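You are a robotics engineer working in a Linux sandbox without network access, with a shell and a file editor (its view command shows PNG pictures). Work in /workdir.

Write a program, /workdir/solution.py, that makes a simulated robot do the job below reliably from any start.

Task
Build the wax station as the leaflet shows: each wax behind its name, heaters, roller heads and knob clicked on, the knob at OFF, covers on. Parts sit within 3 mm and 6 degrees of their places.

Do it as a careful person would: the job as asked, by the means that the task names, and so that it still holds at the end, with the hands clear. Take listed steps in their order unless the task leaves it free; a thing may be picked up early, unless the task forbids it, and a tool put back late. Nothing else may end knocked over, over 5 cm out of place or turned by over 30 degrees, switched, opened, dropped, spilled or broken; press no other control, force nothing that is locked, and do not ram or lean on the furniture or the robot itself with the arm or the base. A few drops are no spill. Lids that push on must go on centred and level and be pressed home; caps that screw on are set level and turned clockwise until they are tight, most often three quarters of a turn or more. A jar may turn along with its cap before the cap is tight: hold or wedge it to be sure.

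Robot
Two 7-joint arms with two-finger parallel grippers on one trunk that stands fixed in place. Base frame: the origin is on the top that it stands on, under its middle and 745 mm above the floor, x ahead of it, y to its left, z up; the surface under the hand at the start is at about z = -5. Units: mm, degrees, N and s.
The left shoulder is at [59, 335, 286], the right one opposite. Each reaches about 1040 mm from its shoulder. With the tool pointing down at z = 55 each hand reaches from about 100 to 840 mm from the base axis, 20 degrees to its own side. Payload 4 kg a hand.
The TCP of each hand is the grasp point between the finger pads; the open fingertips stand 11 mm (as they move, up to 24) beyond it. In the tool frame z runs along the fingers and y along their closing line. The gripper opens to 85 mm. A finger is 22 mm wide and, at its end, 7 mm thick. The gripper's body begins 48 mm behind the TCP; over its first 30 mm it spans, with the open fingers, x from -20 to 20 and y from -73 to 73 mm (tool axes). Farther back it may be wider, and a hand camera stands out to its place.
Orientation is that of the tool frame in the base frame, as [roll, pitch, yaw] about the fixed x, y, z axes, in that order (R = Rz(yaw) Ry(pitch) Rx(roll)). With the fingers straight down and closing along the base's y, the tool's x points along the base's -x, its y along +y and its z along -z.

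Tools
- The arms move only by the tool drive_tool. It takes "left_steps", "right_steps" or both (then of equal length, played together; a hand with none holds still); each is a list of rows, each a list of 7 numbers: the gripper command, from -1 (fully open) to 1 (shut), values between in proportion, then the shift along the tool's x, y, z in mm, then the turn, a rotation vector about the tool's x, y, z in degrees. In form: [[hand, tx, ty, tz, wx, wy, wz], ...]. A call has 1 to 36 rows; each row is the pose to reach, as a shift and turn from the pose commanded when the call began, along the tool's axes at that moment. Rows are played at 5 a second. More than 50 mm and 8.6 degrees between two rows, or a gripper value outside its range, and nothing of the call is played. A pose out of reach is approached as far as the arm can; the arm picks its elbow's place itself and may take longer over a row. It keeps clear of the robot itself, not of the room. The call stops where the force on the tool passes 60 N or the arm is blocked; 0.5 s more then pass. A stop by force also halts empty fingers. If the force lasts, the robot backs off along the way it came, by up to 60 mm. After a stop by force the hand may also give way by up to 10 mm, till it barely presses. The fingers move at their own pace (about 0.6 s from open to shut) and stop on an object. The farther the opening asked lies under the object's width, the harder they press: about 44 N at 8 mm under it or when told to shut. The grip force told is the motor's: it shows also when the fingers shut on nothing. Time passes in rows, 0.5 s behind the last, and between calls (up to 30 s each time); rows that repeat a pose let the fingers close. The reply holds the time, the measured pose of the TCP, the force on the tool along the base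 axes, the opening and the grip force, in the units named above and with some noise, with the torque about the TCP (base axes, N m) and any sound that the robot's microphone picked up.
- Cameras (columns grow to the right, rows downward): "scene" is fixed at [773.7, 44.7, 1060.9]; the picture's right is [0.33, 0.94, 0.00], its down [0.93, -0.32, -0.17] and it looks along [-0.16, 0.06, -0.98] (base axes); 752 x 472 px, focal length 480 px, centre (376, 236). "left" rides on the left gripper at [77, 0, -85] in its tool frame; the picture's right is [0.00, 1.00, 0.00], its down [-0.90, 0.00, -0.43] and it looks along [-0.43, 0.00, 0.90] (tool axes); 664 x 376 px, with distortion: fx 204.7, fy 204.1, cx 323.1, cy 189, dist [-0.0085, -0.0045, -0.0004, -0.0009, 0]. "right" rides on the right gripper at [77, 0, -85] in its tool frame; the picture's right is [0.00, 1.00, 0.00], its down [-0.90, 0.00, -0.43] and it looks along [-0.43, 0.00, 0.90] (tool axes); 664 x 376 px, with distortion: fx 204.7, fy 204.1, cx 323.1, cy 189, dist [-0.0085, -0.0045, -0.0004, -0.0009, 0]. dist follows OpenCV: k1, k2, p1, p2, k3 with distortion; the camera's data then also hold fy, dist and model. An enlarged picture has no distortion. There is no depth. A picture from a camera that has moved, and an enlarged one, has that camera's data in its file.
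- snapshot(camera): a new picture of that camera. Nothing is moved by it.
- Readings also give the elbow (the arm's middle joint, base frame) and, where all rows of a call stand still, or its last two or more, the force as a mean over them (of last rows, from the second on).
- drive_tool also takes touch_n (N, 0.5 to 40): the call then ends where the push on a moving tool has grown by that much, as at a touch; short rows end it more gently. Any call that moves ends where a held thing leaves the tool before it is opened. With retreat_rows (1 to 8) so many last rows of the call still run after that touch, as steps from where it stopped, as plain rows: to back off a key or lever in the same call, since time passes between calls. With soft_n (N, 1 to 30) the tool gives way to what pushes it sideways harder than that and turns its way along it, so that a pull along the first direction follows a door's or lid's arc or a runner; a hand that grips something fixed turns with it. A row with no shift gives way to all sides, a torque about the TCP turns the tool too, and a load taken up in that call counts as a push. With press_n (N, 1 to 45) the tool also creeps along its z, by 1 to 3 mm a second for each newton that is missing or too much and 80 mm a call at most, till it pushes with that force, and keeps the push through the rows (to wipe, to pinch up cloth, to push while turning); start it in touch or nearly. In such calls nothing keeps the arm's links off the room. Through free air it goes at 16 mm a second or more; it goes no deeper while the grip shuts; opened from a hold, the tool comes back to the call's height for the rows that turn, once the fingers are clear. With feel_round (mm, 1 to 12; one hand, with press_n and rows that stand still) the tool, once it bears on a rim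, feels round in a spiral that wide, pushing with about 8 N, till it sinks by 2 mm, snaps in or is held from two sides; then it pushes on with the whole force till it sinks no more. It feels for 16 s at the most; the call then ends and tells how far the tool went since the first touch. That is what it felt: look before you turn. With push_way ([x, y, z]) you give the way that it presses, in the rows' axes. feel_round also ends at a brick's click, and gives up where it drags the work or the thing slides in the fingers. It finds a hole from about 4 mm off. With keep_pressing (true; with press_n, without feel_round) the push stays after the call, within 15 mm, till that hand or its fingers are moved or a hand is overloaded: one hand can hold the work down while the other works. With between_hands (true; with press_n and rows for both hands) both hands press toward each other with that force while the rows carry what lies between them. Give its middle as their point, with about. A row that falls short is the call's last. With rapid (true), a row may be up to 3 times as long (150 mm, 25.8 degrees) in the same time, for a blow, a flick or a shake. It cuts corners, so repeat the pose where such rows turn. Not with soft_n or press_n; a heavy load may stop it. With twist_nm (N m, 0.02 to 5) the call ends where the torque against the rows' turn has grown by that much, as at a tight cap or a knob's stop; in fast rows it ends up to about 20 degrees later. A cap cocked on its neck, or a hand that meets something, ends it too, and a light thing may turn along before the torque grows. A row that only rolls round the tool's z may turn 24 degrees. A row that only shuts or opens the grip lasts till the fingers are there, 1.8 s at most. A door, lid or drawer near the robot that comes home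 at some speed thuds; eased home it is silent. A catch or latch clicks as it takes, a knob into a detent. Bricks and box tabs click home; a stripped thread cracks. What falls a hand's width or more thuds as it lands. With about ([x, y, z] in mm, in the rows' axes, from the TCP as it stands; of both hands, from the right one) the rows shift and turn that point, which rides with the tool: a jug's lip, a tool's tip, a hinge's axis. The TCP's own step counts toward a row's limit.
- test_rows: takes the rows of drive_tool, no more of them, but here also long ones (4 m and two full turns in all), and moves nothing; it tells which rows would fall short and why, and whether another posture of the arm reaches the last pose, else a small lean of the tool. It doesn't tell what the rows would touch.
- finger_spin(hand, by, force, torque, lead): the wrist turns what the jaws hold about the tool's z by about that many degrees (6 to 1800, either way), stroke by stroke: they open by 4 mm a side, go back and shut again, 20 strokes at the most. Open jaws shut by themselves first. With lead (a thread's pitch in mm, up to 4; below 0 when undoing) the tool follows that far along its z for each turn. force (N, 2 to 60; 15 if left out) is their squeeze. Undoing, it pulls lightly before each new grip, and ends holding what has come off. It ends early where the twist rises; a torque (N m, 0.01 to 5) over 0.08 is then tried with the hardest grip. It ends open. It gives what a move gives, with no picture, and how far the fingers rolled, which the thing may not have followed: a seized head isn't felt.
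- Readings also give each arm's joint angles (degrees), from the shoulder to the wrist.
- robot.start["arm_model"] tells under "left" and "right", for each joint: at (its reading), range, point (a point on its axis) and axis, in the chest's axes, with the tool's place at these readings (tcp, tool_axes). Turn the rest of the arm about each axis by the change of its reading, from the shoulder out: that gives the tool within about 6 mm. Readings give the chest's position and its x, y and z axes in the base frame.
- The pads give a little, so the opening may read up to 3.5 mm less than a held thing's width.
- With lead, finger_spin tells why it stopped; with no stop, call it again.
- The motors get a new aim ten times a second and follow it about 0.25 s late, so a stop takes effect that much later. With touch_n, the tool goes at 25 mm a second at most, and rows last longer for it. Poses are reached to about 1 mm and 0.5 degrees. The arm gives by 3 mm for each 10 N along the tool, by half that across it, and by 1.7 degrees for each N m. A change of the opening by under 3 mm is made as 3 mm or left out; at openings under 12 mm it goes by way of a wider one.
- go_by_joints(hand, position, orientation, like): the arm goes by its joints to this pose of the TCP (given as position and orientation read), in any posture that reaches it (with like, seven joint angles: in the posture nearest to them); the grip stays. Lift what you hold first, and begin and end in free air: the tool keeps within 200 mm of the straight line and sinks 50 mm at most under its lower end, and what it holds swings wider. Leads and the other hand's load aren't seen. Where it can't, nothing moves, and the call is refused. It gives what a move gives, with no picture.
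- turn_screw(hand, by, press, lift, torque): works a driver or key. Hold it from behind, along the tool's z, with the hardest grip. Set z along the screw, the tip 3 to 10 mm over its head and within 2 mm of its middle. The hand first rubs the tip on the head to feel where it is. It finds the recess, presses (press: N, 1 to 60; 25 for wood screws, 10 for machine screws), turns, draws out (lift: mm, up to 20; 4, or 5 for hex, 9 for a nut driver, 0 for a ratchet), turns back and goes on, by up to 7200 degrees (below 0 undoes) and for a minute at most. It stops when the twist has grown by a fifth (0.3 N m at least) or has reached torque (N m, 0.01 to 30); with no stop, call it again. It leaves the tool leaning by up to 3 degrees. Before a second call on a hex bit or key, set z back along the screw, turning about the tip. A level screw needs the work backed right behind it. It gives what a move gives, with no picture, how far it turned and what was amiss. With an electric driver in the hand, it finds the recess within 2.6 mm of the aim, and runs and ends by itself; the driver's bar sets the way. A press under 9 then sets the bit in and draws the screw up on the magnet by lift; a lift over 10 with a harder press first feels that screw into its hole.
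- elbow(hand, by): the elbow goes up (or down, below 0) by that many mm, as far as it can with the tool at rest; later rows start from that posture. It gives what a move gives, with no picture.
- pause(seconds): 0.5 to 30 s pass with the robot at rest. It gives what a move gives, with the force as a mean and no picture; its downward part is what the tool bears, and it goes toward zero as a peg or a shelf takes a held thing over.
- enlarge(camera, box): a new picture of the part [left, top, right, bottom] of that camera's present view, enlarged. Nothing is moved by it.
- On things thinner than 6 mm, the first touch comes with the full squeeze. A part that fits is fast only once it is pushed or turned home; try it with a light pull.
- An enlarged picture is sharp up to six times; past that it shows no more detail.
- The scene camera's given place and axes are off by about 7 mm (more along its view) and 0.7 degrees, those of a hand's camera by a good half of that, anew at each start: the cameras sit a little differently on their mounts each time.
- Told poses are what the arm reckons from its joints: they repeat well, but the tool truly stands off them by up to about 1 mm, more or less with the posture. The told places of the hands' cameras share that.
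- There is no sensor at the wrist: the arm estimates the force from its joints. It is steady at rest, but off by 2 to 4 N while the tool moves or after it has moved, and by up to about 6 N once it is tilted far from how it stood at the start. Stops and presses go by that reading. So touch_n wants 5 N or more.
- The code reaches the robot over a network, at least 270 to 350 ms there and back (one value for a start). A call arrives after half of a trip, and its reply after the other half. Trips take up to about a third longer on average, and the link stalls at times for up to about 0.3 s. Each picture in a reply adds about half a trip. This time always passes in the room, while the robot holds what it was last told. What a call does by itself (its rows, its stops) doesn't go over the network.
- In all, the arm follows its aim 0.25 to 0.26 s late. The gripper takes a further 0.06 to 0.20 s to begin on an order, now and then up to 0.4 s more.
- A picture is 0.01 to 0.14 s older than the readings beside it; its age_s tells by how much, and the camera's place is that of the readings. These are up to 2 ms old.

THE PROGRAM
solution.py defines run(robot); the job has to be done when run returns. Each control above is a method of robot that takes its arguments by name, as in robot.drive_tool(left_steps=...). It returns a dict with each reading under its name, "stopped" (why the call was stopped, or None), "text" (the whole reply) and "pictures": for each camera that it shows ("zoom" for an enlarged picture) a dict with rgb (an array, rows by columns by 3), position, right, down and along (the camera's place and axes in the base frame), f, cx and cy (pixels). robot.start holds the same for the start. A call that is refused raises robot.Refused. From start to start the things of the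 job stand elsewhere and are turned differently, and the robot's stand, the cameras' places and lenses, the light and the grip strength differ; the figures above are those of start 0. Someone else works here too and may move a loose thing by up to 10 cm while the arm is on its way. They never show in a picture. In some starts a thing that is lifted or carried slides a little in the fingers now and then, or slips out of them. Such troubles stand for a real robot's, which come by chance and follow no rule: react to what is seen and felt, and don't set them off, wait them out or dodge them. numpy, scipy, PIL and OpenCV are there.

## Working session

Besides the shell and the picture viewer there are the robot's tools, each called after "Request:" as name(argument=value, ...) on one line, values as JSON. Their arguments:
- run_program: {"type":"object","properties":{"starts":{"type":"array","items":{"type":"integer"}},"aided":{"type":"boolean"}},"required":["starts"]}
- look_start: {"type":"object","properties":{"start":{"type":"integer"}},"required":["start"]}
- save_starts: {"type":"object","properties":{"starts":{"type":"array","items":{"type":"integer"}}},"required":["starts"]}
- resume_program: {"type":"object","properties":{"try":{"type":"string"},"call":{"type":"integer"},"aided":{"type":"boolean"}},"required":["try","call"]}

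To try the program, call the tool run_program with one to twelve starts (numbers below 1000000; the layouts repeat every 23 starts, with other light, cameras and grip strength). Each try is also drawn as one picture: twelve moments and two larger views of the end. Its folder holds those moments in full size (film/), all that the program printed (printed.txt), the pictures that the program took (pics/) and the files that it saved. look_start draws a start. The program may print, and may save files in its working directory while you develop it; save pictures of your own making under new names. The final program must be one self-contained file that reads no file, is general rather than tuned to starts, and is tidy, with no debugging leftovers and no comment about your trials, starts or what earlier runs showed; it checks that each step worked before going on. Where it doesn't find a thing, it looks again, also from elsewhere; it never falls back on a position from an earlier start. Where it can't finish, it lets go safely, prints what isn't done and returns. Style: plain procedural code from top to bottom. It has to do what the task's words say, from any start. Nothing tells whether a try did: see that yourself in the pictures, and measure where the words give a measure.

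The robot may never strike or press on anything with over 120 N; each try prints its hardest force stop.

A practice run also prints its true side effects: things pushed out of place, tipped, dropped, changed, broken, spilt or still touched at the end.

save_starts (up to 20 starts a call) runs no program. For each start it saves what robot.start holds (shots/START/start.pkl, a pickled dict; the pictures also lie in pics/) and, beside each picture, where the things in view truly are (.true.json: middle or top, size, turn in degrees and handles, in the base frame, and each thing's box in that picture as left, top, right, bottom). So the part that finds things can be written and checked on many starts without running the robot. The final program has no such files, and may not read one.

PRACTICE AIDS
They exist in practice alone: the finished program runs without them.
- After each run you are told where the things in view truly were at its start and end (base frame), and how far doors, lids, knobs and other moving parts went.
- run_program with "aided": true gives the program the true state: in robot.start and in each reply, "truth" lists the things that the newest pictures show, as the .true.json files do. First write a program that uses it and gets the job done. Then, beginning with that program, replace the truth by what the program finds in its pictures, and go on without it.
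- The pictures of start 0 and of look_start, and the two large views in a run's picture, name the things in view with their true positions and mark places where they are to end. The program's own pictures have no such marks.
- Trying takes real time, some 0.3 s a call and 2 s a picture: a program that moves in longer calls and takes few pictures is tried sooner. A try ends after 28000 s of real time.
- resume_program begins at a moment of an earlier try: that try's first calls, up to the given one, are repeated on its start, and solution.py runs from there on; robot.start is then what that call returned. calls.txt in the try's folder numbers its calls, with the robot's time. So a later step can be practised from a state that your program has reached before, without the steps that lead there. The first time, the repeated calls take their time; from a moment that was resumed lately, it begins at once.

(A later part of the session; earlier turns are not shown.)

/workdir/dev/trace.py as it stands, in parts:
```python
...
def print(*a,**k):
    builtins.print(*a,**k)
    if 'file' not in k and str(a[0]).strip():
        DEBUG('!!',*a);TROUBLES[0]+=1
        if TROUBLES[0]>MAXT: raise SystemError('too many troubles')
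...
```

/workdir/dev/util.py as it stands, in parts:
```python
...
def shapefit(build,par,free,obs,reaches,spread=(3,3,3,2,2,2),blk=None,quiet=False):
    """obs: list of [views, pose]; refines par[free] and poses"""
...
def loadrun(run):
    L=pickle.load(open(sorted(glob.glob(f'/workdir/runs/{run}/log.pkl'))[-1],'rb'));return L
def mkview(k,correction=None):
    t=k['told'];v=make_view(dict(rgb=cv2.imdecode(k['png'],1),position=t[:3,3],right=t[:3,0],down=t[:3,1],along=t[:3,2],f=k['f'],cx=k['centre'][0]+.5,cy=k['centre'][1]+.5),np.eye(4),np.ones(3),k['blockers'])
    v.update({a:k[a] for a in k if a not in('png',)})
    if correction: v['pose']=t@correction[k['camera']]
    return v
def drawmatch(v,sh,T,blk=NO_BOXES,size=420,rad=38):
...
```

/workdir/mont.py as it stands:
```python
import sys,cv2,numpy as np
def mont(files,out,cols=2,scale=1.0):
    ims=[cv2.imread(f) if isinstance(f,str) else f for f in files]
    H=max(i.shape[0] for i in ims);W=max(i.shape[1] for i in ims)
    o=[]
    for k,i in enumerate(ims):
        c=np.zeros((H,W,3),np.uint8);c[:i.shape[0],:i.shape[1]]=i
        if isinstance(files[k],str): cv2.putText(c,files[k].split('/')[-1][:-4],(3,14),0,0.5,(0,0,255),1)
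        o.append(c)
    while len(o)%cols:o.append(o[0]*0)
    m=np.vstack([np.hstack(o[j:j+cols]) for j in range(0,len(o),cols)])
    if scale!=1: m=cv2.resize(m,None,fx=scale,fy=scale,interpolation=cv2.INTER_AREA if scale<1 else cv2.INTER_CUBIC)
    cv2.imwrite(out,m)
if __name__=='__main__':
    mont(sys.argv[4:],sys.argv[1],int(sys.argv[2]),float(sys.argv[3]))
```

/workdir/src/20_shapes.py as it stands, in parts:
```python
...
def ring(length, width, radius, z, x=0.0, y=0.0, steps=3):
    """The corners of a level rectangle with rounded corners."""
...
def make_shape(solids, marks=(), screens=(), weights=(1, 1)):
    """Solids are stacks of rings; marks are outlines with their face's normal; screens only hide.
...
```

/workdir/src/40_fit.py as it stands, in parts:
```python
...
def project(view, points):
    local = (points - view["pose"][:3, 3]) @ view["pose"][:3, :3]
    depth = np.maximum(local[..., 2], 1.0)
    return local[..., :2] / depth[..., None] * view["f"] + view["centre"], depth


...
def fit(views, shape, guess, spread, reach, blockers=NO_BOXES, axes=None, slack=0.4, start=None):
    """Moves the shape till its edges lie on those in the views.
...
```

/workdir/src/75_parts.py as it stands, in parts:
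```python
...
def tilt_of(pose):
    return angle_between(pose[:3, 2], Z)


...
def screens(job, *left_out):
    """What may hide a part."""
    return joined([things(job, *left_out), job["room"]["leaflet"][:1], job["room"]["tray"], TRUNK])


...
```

```bash
cd /workdir; python3 dev/an.py 023_start5 | grep -v "can be taken" | grep -v " slid " | cut -c1-125 | awk 'NR<110'
```

```text
== 023_start5 
c102 v26 t201 roller head 0 [609.9 -300.7 10.2] 0.31 0.86 0.62
c105 v27 t225 check knob [-0.1 -0.2 -0.5 -0.0 0.0 3.3] 0.89
c112 v29 t239 note DROP knob 10 17
c112 v29 t239 !! the knob slipped out of the fingers.
c122 v34 t255 knob 0 [571.7 119.6 8.6] 0.31 0.99 0.75
c122 v34 t255 PLAN move knob left 28.79 [50, 50] 14 [0.0 0.0 150.0] [-56.9 100.2 -20.0 -0.0 0.0 -0.0]
c151 v42 t319 note DROP knob 8 13
c151 v42 t319 !! the knob slipped out of the fingers.
c219 v63 t448 knob 1 [276.4 163.8 3.9] 104.48 0.82 0.63
c219 v63 t448 PLAN move knob left 51.84 [50, 50] 14 [-104.3 -60.2 -80.0] [101.7 105.0 -5.0 80.9 -46.7 -46.7]
c227 v66 t469 hold knob [-2.4 -3.5 -0.2 -12.6 7.3 -0.0] [2.2 2.8 1.4 4.8 4.8 2.4]
c234 v68 t482 check knob [-1.7 0.1 0.5 -0.1 -0.2 0.0] 0.04
c234 v68 t482 !! the knob is not where it was.
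c245 v73 t503 knob 1 [408.4 114.5 11.9] 88.76 0.85 0.65
c245 v73 t503 PLAN move knob right 119.6 [44, 50] 12 [-35.2 -35.2 -84.9] [42.9 99.9 -20.1 -0.0 -0.0 90.0]
c254 v74 t529 check knob [-0.2 0.0 -0.5 0.1 -0.1 -0.0] 0.57
c304 v86 t622 note DROP heater 9 22
c304 v86 t622 !! the heater slipped out of the fingers.
c315 v91 t639 sits heater [0.2 0.2 4.7 -0.1 0.0 -0.6] 0.2 0.12
c315 v91 t639 heater 1 [404.3 -97.3 17.4] 90.1 1.09 0.89
c340 v97 t687 neighbour roller head 0.36 [-0.3 0.5 0.0]
c340 v97 t687 !! something was moved.
c350 v102 t702 roller head 0 [607.1 -209.0 9.7] 0.3 1.04 0.8
c361 v105 t725 note DROP heater 6 15
c361 v105 t725 !! the heater slipped out of the fingers.
c372 v110 t743 heater 0 [426.7 -227.6 29.8] 90.04 1.14 0.94
c376 v111 t756 neighbour roller head 0.38 [-0.6 -0.3 -0.0]
c376 v111 t756 !! something was moved.
c385 v116 t769 roller head 0 [609.8 -300.9 10.2] 0.3 1.02 0.78
c395 v119 t791 note DROP heater 5 19
c395 v119 t791 !! the heater slipped out of the fingers.
c405 v124 t807 heater 1 [392.0 -333.0 29.7] 90.0 1.09 0.89
c405 v124 t807 PLAN move heater right 137.61 [78, 84] 30 [-35.2 -35.2 -84.9] [-132.5 100.0 -20.4 -0.0 0.0 -89.9]
c443 v134 t885 PLAN move heater right 87.66 [58, 58] 30 [90.0 -0.0 155.9] [-132.4 99.5 -19.7 -0.0 -0.0 -149.9]
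c486 v144 t970 PLAN move heater right 25.69 [58, 58] 30 [0.0 105.0 0.0] [-344.1 78.3 12.0 -110.4 -29.7 -110.3]
c502 v149 t1004 PLAN move heater right 103.68 [58, 58] 30 [90.0 -0.0 155.9] [-332.3 74.6 -20.0 -0.0 0.0 0.1]
c521 v154 t1043 check heater [1.2 -1.5 -0.1 0.0 0.0 1.7] 0.59
c521 v154 t1043 !! the heater is not where it was.
c533 v159 t1062 heater 0 [431.9 -316.5 40.3] 0.3 1.19 0.97
c566 v167 t1125 note DROP rose wax 2 17
c566 v167 t1125 !! the rose wax slipped out of the fingers.
c576 v172 t1139 rose wax 1 [386.1 277.0 10.6] 90.05 1.08 0.88
c587 v175 t1166 note DROP azure wax 10 15
c587 v175 t1166 !! the azure wax slipped out of the fingers.
c605 v180 t1197 note UNMATCHED azure wax cartridge [839.0, 322.0, -737.0] 90
c712 v216 t1404 honey wax 0 [275.4 346.3 46.1] 0.29 0.96 0.76
c712 v216 t1404 aloe wax 0 [264.3 268.4 45.7] 0.29 0.93 0.77
c712 v216 t1404 cover 0 [527.8 294.3 28.5] 0.29 0.92 0.68
c712 v216 t1404 cover 0 [589.9 373.1 29.1] 0.3 1.03 0.79
c712 v216 t1404 cover 0 [524.8 371.0 29.3] 2.03 0.96 0.76
c712 v216 t1404 cover 0 [592.5 281.2 28.4] 0.3 0.89 0.65
c712 v216 t1404 rose wax 1 [386.0 277.2 10.3] 90.23 1.04 0.85
c712 v216 t1404 roller head 0 [545.1 -302.5 9.5] 0.29 0.95 0.71
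c712 v216 t1404 roller head 0 [542.3 -210.7 9.2] 0.3 0.94 0.7
c712 v216 t1404 roller head 0 [610.1 -300.6 9.8] 0.29 0.84 0.6
c712 v216 t1404 roller head 0 [607.4 -208.8 9.6] 0.3 0.86 0.62
c761 v226 t1543 note UNMATCHED azure wax cartridge [839.0, 322.0, -737.0] 90
c864 v262 t1747 honey wax 0 [275.4 346.4 46.1] 0.29 0.96 0.76
c864 v262 t1747 cover 0 [589.9 373.1 29.0] 0.29 1.02 0.78
c864 v262 t1747 cover 0 [527.9 294.3 28.7] 0.29 0.91 0.67
c864 v262 t1747 cover 0 [525.0 371.0 29.7] 0.29 0.91 0.67
c864 v262 t1747 cover 0 [592.8 281.2 28.8] 0.29 0.92 0.68
c864 v262 t1747 rose wax 1 [386.0 277.2 10.5] 90.25 1.04 0.85
c864 v262 t1747 roller head 0 [545.1 -302.5 9.7] 0.29 0.96 0.72
c864 v262 t1747 roller head 0 [542.4 -210.6 9.5] 0.29 0.88 0.64
c864 v262 t1747 roller head 0 [610.1 -300.6 10.0] 0.29 0.84 0.6
c864 v262 t1747 roller head 0 [607.4 -208.8 9.8] 0.29 0.86 0.62
c879 v268 t1798 note UNMATCHED azure wax cartridge [839.0, 322.0, -737.0] 90
c986 v304 t2003 honey wax 0 [275.2 346.3 45.9] 0.28 0.96 0.76
c986 v304 t2003 cover 0 [527.7 294.4 28.6] 0.28 0.93 0.69
c986 v304 t2003 cover 0 [524.8 371.0 29.3] 2.0 0.96 0.76
c986 v304 t2003 cover 0 [589.9 373.0 29.1] 0.28 1.02 0.78
c986 v304 t2003 cover 0 [592.4 281.4 28.5] 0.28 0.89 0.65
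c986 v304 t2003 rose wax 1 [385.9 277.1 10.2] 90.25 1.05 0.86
c986 v304 t2003 roller head 0 [545.2 -302.4 9.6] 0.28 0.94 0.7
c986 v304 t2003 roller head 0 [542.4 -210.6 9.5] 0.28 0.91 0.67
c986 v304 t2003 roller head 0 [610.1 -300.5 9.8] 0.28 0.82 0.58
c986 v304 t2003 roller head 0 [607.4 -208.9 9.9] 0.28 0.86 0.62
c1009 v310 t2084 PLAN move rose wax right 154.39 [70, 70] 15 [-46.7 46.7 80.9] [367.8 50.2 -19.1 -0.0 -0.0 90.1]
c1047 v320 t2171 touch [0.5 0.0 15.3 -0.0 0.1 0.0]
c1048 v320 t2175 felt [-0.5 -0.4 -1.9 0.4 0.2 0.0]
c1065 v324 t2207 note DROP roller head 3 19
c1065 v324 t2207 !! the roller head slipped out of the fingers.
c1075 v329 t2222 roller head 0 [540.5 -282.5 10.1] 0.28 0.98 0.74
c1075 v329 t2222 note UNMATCHED azure wax cartridge [839.0, 322.0, -737.0] 90
c1108 v337 t2286 note DROP roller head 7 14
c1108 v337 t2286 !! the roller head slipped out of the fingers.
c1118 v342 t2301 sits roller head [-0.5 3.0 7.4 0.0 0.0 1.3] 0.24 0.0
c1118 v342 t2301 roller head 0 [518.2 -223.3 11.2] 118.14 0.97 0.77
c1118 v342 t2301 note UNMATCHED azure wax cartridge [839.0, 322.0, -737.0] 90
c1118 v342 t2301 note UNMATCHED roller head [519.0, -225.0, 8.0] 130
c1127 v345 t2320 note DROP roller head 8 16
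c1127 v345 t2320 !! the roller head slipped out of the fingers.
c1136 v350 t2334 roller head 0 [558.1 -173.2 10.1] 0.28 0.99 0.75
c1136 v350 t2334 note UNMATCHED azure wax cartridge [839.0, 322.0, -737.0] 90
c1136 v350 t2334 note UNMATCHED roller head [519.0, -225.0, 8.0] 130
c1165 v358 t2385 note DROP roller head 8 12
c1165 v358 t2385 !! the roller head slipped out of the fingers.
c1175 v363 t2400 sits roller head [0.7 1.8 0.5 -0.0 0.0 -1.1] 0.22 0.0
c1175 v363 t2400 roller head 1 [561.1 -196.1 8.0] 133.84 1.07 0.87
c1175 v363 t2400 note UNMATCHED azure wax cartridge [839.0, 322.0, -737.0] 90
c1175 v363 t2400 note UNMATCHED roller head [519.0, -225.0, 8.0] 130
c1175 v363 t2400 PLAN move roller head right 62.81 [69, 69] 18 [-80.2 80.2 61.5] [-292.1 69.1 -8.9 52.3 90.8 90.8]
c1177 v364 t2408 check roller head [-0.6 -0.6 -0.6 0.1 -1.0 0.3] 0.37
c1177 v364 t2408 !! the roller head is not where it was.
c1186 v369 t2421 roller head 0 [512.9 -223.6 7.4] 130.43 0.87 0.68
c1186 v369 t2421 note UNMATCHED azure wax cartridge [839.0, 322.0, -737.0] 90
c1186 v369 t2421 note UNMATCHED roller head [519.0, -225.0, 8.0] 130
```

```bash
cd /workdir && python3 dev/an.py 023_start5 | grep -v "can be taken\| slid \|UNMATCHED azure" | cut -c1-125 | awk '/c1186/{f=1} f' | grep -v UNMATCHED | head -60; cat > /tmp/a.py <<'EOF'
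exec(open('/workdir/dev/util.py').read())
L=loadrun('023_start5');rows=[]
def crop(v,c,size=260,rad=36):
    c,d=project(v,np.array(c,float));s=size/2/(rad*v['f']/d)
    return cv2.warpAffine(v['rgb'][...,::-1],np.array([[s,0,size/2-s*c[0]],[0,s,size/2-s*c[1]]]),(size,size),flags=cv2.INTER_CUBIC)
for ns,c in (((338,339,340,341,364),(519,-225,8)),((359,360,361,362,363),(561,-197,8)),((64,65,66,43,45),(276,164,4)),((69,70,71,72,75),(408,114,12))):
    rows.append(np.hstack([crop(mkview(L['views'][n]),c) for n in ns]))
cv2.imwrite('pics/e.png',np.vstack(rows))
EOF
python3 /tmp/a.py
```

```text
c1186 v369 t2421 roller head 0 [512.9 -223.6 7.4] 130.43 0.87 0.68
c1186 v369 t2421 PLAN move roller head left 83.91 [69, 69] 16 [-80.2 80.2 61.5] [-222.1 30.6 -8.7 80.9 -46.7 -46.7]
c1193 v370 t2444 check roller head [0.2 -1.9 -2.5 0.6 -0.0 0.0] 0.56
c1195 v371 t2446 check roller head [-0.3 -2.3 -1.3 3.0 -1.2 0.2] 0.39
c1195 v371 t2446 !! the roller head is not where it was.
c1209 v376 t2476 roller head 0 [512.9 -223.6 7.4] 129.88 0.89 0.69
c1209 v376 t2476 PLAN move roller head left 93.65 [69, 69] 14 [-80.2 -80.2 -61.5] [-226.3 34.7 -8.9 87.8 -23.4 -23.4]
c1219 v379 t2502 hold roller head [-0.3 -2.5 1.7 -0.0 0.0 -0.0] [4.5 6.9 6.5 5.3 4.7 5.2]
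c1229 v381 t2526 check roller head [-0.7 0.6 1.9 0.7 -0.4 0.2] 0.51
c1229 v381 t2526 PLAN move roller head right 146.74 [69, 69] 14 [-35.2 -35.2 -84.9] [-232.2 99.7 -20.4 0.0 0.0 150.1]
c1237 v382 t2546 check roller head [0.8 0.0 0.7 0.1 0.2 0.0] 0.36
c1237 v382 t2546 !! the roller head is not where it was.
c1248 v387 t2568 roller head 0 [479.8 -217.8 8.3] 130.17 1.07 0.87
c1248 v387 t2568 PLAN move roller head left 87.85 [69, 69] 16 [-90.7 -90.7 -52.4] [-307.3 111.1 -8.8 90.0 0.1 0.1]
c1267 v392 t2612 check roller head [-0.2 -0.2 0.1 0.5 0.6 -0.1] 0.3
c1267 v392 t2612 !! the roller head is not where it was.
c1286 v397 t2651 roller head 1 [411.9 -294.5 8.0] 130.03 1.01 0.81
c1286 v397 t2651 PLAN move roller head right 73.54 [69, 69] 16 [-80.2 80.2 61.5] [-267.1 44.2 -8.6 52.4 90.7 90.7]
c1301 v402 t2684 check roller head [-0.2 0.0 -0.9 -0.0 -0.7 -0.0] 0.15
c1301 v402 t2684 !! the roller head is not where it was.
c1319 v407 t2714 roller head 0 [450.9 -237.0 8.2] 129.38 1.1 0.9
c1319 v407 t2714 PLAN move roller head right 76.82 [69, 69] 16 [-80.2 -80.2 -61.5] [-263.0 39.8 -8.9 29.5 110.5 110.4]
c1335 v412 t2744 check roller head [-0.7 -0.7 0.5 0.2 1.3 0.1] 0.49
c1335 v412 t2744 !! the roller head is not where it was.
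c1345 v417 t2758 dock [0.0 -0.0 0.0 0.0 -0.0 -0.0] 0.68
c1345 v417 t2758 roller head 1 [448.1 -239.5 8.0] 130.3 1.08 0.88
c1345 v417 t2758 PLAN move roller head left 86.02 [69, 69] 16 [-90.7 90.7 52.4] [-307.4 111.1 -8.9 90.0 0.1 0.1]
c1358 v420 t2788 hold roller head [-0.1 -5.1 -1.1 -0.0 0.1 -0.0] [4.7 3.7 5.3 4.8 4.3 4.3]
c1369 v422 t2814 check roller head [0.8 -0.1 1.6 0.9 0.1 -0.0] 0.43
c1369 v422 t2814 !! the roller head is not where it was.
c1387 v427 t2851 roller head 1 [413.0 -293.7 7.8] 130.08 1.02 0.82
c1387 v427 t2851 PLAN move roller head right 73.54 [69, 69] 16 [-80.2 80.2 61.5] [-267.1 44.3 -8.7 52.4 90.7 90.7]
c1402 v432 t2884 check roller head [-0.7 0.0 -0.9 -0.0 -0.2 0.0] 0.15
c1402 v432 t2884 !! the roller head is not where it was.
c1420 v437 t2917 roller head 0 [451.0 -236.7 8.0] 129.38 1.1 0.9
c1469 v452 t3014 note DROP cover 8 18
c1469 v452 t3014 !! the cover slipped out of the fingers.
c1479 v457 t3029 cover 1 [531.6 324.7 14.5] 93.85 0.82 0.66
c1490 v460 t3059 note DROP cover 8 19
c1490 v460 t3059 !! the cover slipped out of the fingers.
c1501 v465 t3075 cover 0 [577.8 243.0 28.9] 0.28 1.05 0.81
c1524 v471 t3130 PLAN move cover left 125.5 [78, 78] 22 [46.7 46.7 -80.9] [367.9 -100.2 -18.8 -0.0 0.0 -90.0]
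c1562 v482 t3203 sits cover [-0.4 1.5 -0.2 -0.0 -0.1 0.1] 0.64 0.5
c1571 v486 t3219 sits cover [-2.1 -0.1 0.1 0.0 0.2 0.2] 0.56 0.19
c1571 v486 t3219 !! the cover is not on its seat.
c1580 v491 t3232 sits cover [-1.4 -0.6 0.7 0.2 0.0 0.2] 0.79 0.12
c1580 v491 t3232 cover 1 [495.0 128.5 133.0] 89.91 0.7 0.59
c1580 v491 t3232 PLAN fit cover azure left 95.64 [52, 52] 28 [0.0 30.0 0.0]
c1582 v492 t3248 check cover [-0.2 -1.3 -3.8 0.6 -0.6 1.2] 0.52
c1584 v493 t3250 check cover [-0.1 -0.3 -1.7 -0.2 -0.0 0.3] 0.55
c1595 v496 t3274 touch [0.5 -0.9 -4.7 0.1 -0.2 -0.0]
c1600 v497 t3281 sits cover [0.2 0.8 0.0 -0.0 0.0 -0.2] 0.8 0.0
c1609 v501 t3297 sits cover [2.4 -2.2 0.2 0.0 0.0 0.2] 0.4 0.0
c1609 v501 t3297 !! the cover is not on its seat.
c1618 v506 t3309 sits cover [0.5 -0.1 -0.1 0.1 -0.1 -0.5] 0.46 0.06
c1618 v506 t3309 azure wax 1 [536.7 126.9 44.9] 89.37 0.58 0.46
c1618 v506 t3309 cover 1 [491.1 130.6 132.2] 89.04 0.77 0.67
c1618 v506 t3309 azure wax 2 [537.4 121.9 45.2] 89.29 0.61 0.49
c1618 v506 t3309 azure wax 2 [537.4 121.9 45.2] 89.29 0.61 0.49
c1618 v506 t3309 PLAN move cover left 104.13 [52, 52] 28 [0.0 60.0 0.0] [343.0 -74.9 -19.6 -0.0 0.0 -0.0]
```

View /workdir/pics/e.png

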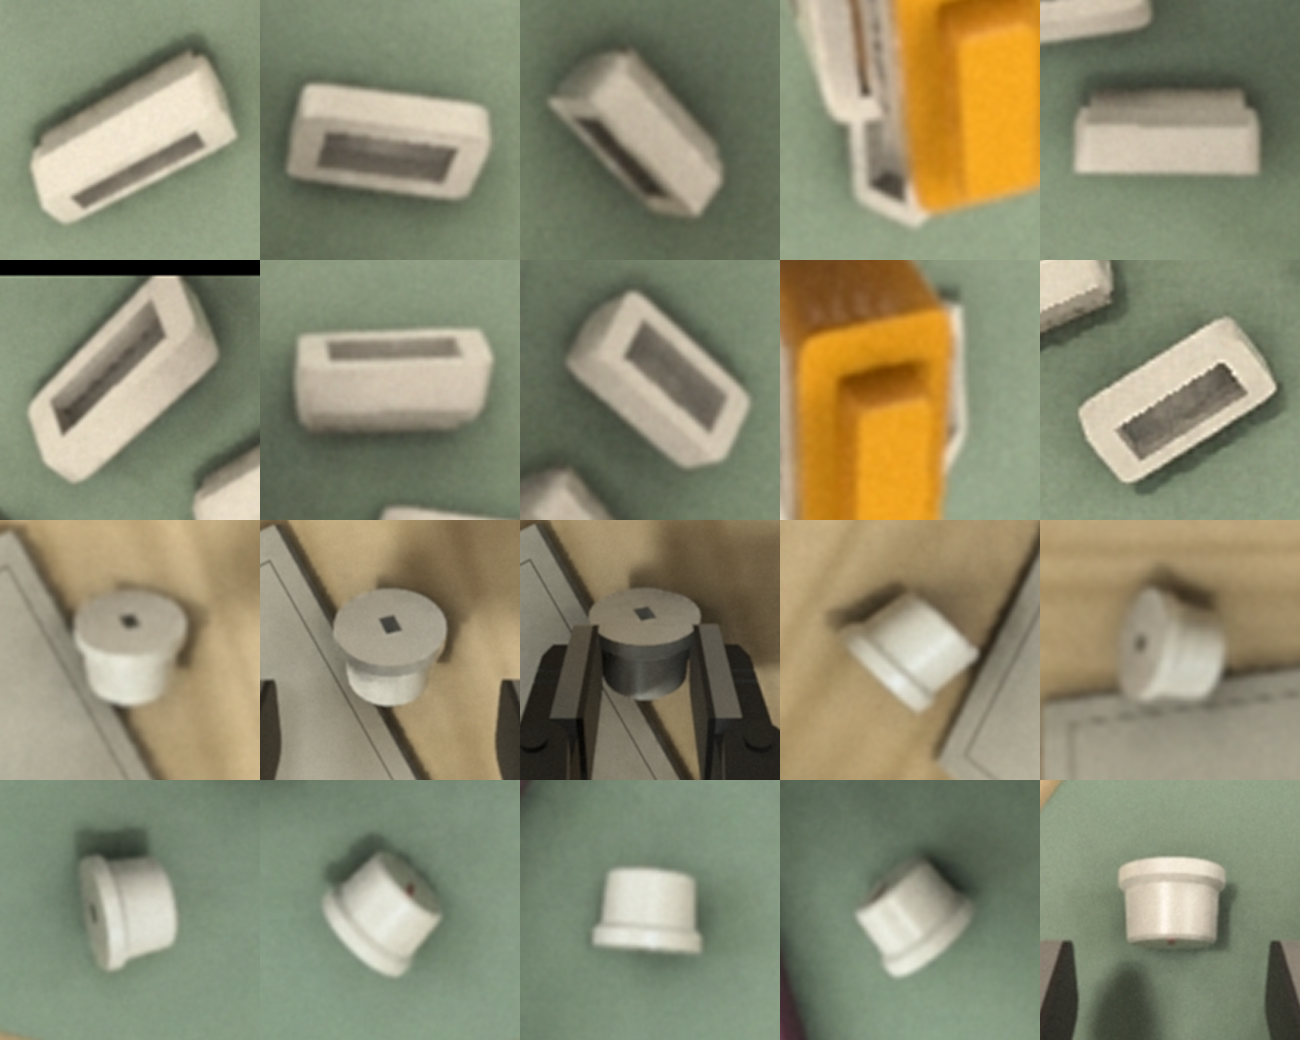

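```bash
cd /workdir && cat > /tmp/a.py <<'EOF'
exec(open('/workdir/dev/util.py').read())
L=loadrun('023_start5');rows=[]
def build(p):
    R=[np.c_[np.full(13,x),r*np.cos(np.linspace(0,np.pi,13)),p['rz']+r*np.sin(np.linspace(0,np.pi,13))] for x,r in((-p['rl'],p['r']-1),(1-p['rl'],p['r']),(p['rl']-1,p['r']),(p['rl'],p['r']-1))]
    return make_shape([[ring(p['L'],p['W'],p['c'],0),ring(p['L'],p['W'],p['c'],p['h']),ring(p['l'],p['w'],3.2,p['H'])],R],[(ring(p['a'],p['b'],0,0),-Z)],weights=(1,.4))
par=dict(rz=18,rl=21.3,r=5,L=49,W=23,c=4,h=12,l=47.2,w=16,H=17,a=34.5,b=13.5)
obs=[];blk=[]
for ns,ref,c in (((359,360,361,364),364,(561,-197,8)),((383,384,385,386,388,389),388,(480,-218,8)),((403,404,405,406,408,409),408,(451,-237,8)),((393,394,395,396,398,399),398,(412,-294,8))):
    J=pickle.loads(L['views'][ref]['state']);p=min(J['parts'],key=lambda p:norm(p['pose'][:3,3]-c))
    obs.append([[mkview(L['views'][n]) for n in ns],p['pose']]);blk.append(screens(J,p))
shapefit(build,par,['a','b','h','H','w','r','rz','W'],obs,[2,1.5,1,.7,.5,.5],blk=blk,spread=(3,3,3,4,4,4))
sh=build(par)
for (V,T,_),B in zip(obs,blk):
    print(tilt_of(T),[round(fit([v],sh,T,(.5,)*6,.7,B)[1],2) for v in V])
    ims=[drawmatch(v,sh,fit([v],sh,T,(.5,)*6,.7,B,slack=.01)[0],B,220,34) for v in V];rows.append(np.hstack(ims+[ims[0]*0]*(6-len(ims))))
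cv2.imwrite('pics/f.png',np.vstack(rows))
EOF
python3 /tmp/a.py
```

```text
q [0.92 0.91 0.93 0.85]
{'a': (33.98, 0.13), 'b': (12.94, 0.11), 'h': (11.46, 0.27), 'H': (17.04, 0.12), 'w': (16.21, 0.28), 'r': (5.63, 0.28), 'rz': (16.62, 0.3), 'W': (23.48, 0.13)}
132.1104475516524 [np.float64(0.87), np.float64(0.72), np.float64(0.93), np.float64(0.86)]
129.77385422201155 [np.float64(0.65), np.float64(0.91), np.float64(0.87), np.float64(0.82), np.float64(0.91), np.float64(0.85)]
129.67649517323142 [np.float64(0.61), np.float64(0.88), np.float64(0.9), np.float64(0.92), np.float64(0.87), np.float64(0.87)]
129.25238219675387 [np.float64(0.86), np.float64(0.7), np.float64(0.9), np.float64(0.77), np.float64(0.88), np.float64(0.8)]
```

View /workdir/pics/f.png

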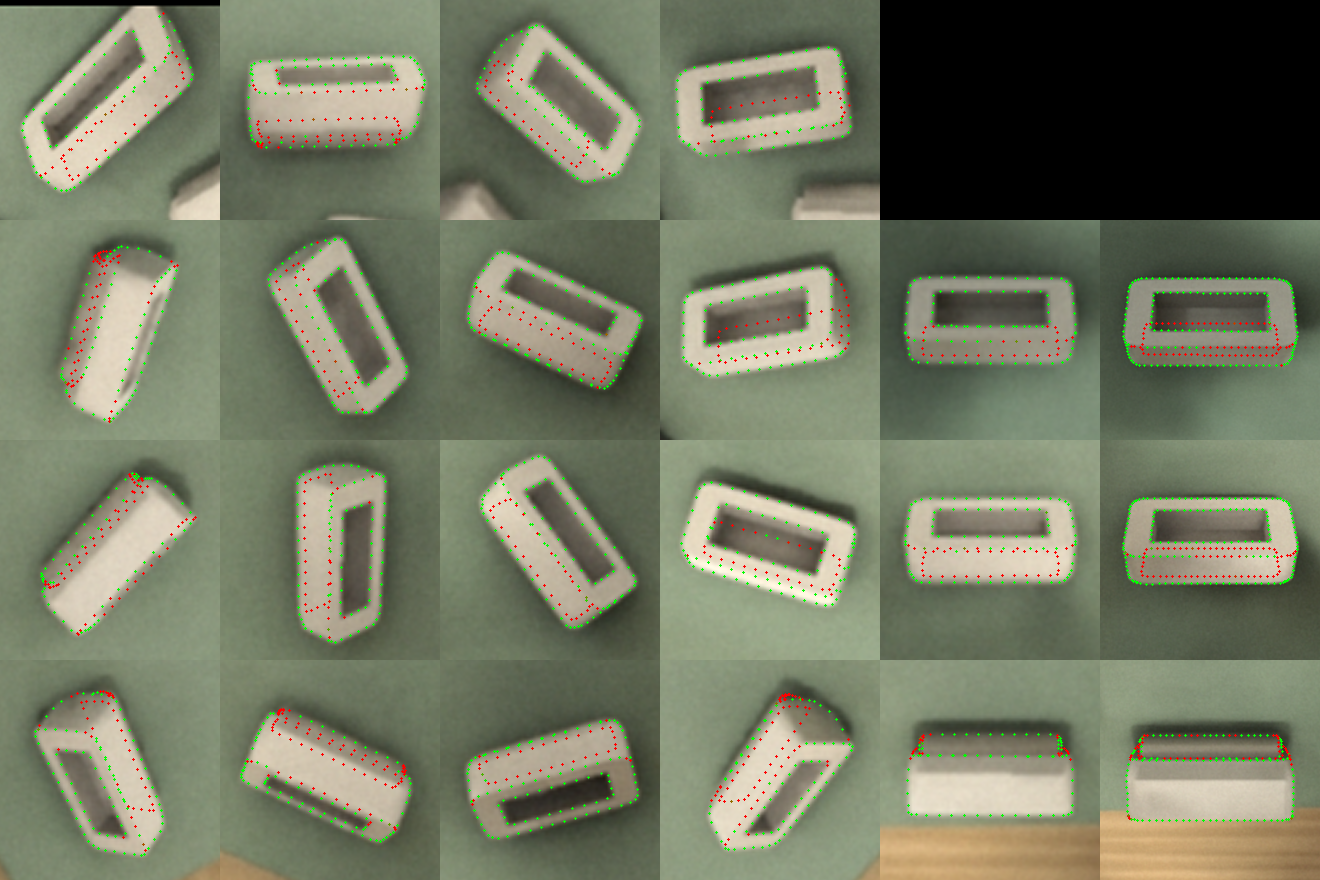

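```bash
cd /workdir && cat >> dev/util.py <<'EOF'
def crop(v,c,size=260,rad=36):
    c,d=project(v,np.array(c,float));s=size/2/(rad*v['f']/d)
    return cv2.warpAffine(v['rgb'][...,::-1],np.array([[s,0,size/2-s*c[0]],[0,s,size/2-s*c[1]]]),(size,size),flags=cv2.INTER_CUBIC)
EOF
python3 dev/an.py 023_start13 | grep -v " slid " | uniq -f3 | cut -c1-125 | head -60; cat > /tmp/a.py <<'EOF'
exec(open('/workdir/dev/util.py').read())
L=loadrun('023_start5');rows=[]
for ns,c in (((453,454,455,456,457),(531,325,14)),((472,473,474,477,478),(531,325,14)),((482,483,484,485,486),(493,129,135))):
    rows.append(np.hstack([crop(mkview(L['views'][n]),c if n not in(477,478) else (585,385,30),260,60) for n in ns]))
cv2.imwrite('pics/g.png',np.vstack(rows))
EOF
python3 /tmp/a.py
```

```text
== 023_start13 
c84 v26 t165 PLAN fit knob off right 72.45 [44, 44] 14 [0.0 15.0 0.0]
c146 v39 t292 note DROP heater 6 18
c146 v39 t292 !! the heater slipped out of the fingers.
c156 v44 t306 heater 0 [495.6 -323.1 43.8] 0.14 1.2 0.97
c185 v52 t361 note DROP heater 7 17
c185 v52 t361 !! the heater slipped out of the fingers.
c195 v57 t376 heater 1 [424.4 -453.8 20.2] 89.97 1.12 0.92
c214 v62 t412 !! no heater can be taken.
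c233 v68 t448 touch [-0.1 -0.5 64.4 -0.1 0.2 0.1]
c234 v68 t457 felt [-0.5 -0.5 -0.3 0.1 0.2 -0.3]
c268 v78 t516 note DROP aloe wax 11 20
c268 v78 t516 !! the aloe wax slipped out of the fingers.
c278 v83 t530 aloe wax 0 [434.4 112.8 58.1] 0.14 0.94 0.73
c304 v91 t585 check roller head [-0.1 0.0 0.1 -0.0 -0.0 0.0] 0.01
c304 v91 t585 !! the roller head is not where it was.
c313 v96 t598 roller head 0 [504.6 -292.8 13.1] 0.14 1.01 0.77
c344 v104 t657 note DROP roller head 10 18
c344 v104 t657 !! the roller head slipped out of the fingers.
c354 v109 t671 roller head 0 [504.4 -231.8 45.6] 0.14 1.07 0.83
c387 v117 t732 note DROP roller head 4 16
c387 v117 t732 !! the roller head slipped out of the fingers.
c397 v122 t747 roller head 0 [611.4 -367.5 13.1] 0.14 1.03 0.79
c448 v136 t841 note DROP cover 8 24
c448 v136 t841 !! the cover slipped out of the fingers.
c457 v141 t853 cover 2 [556.7 -109.0 67.8] 114.19 0.66 0.46
c457 v141 t853 note UNMATCHED roller cover [485.0, 275.0, 18.0] 90
c500 v157 t952 cover 1 [486.0 273.9 18.3] 90.57 0.93 0.78
c511 v160 t979 note DROP cover 2 19
c511 v160 t979 !! the cover slipped out of the fingers.
c521 v165 t996 cover 0 [595.9 266.8 32.8] 0.14 1.14 0.9
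c549 v174 t1048 note DROP cover 2 13
c549 v174 t1048 !! the cover slipped out of the fingers.
c559 v179 t1062 cover 0 [598.8 175.7 33.2] 0.14 1.03 0.79
c587 v188 t1122 !! Not done: heater at HONEY, honey wax at HONEY, roller head at HONEY, cover at HONEY.
```

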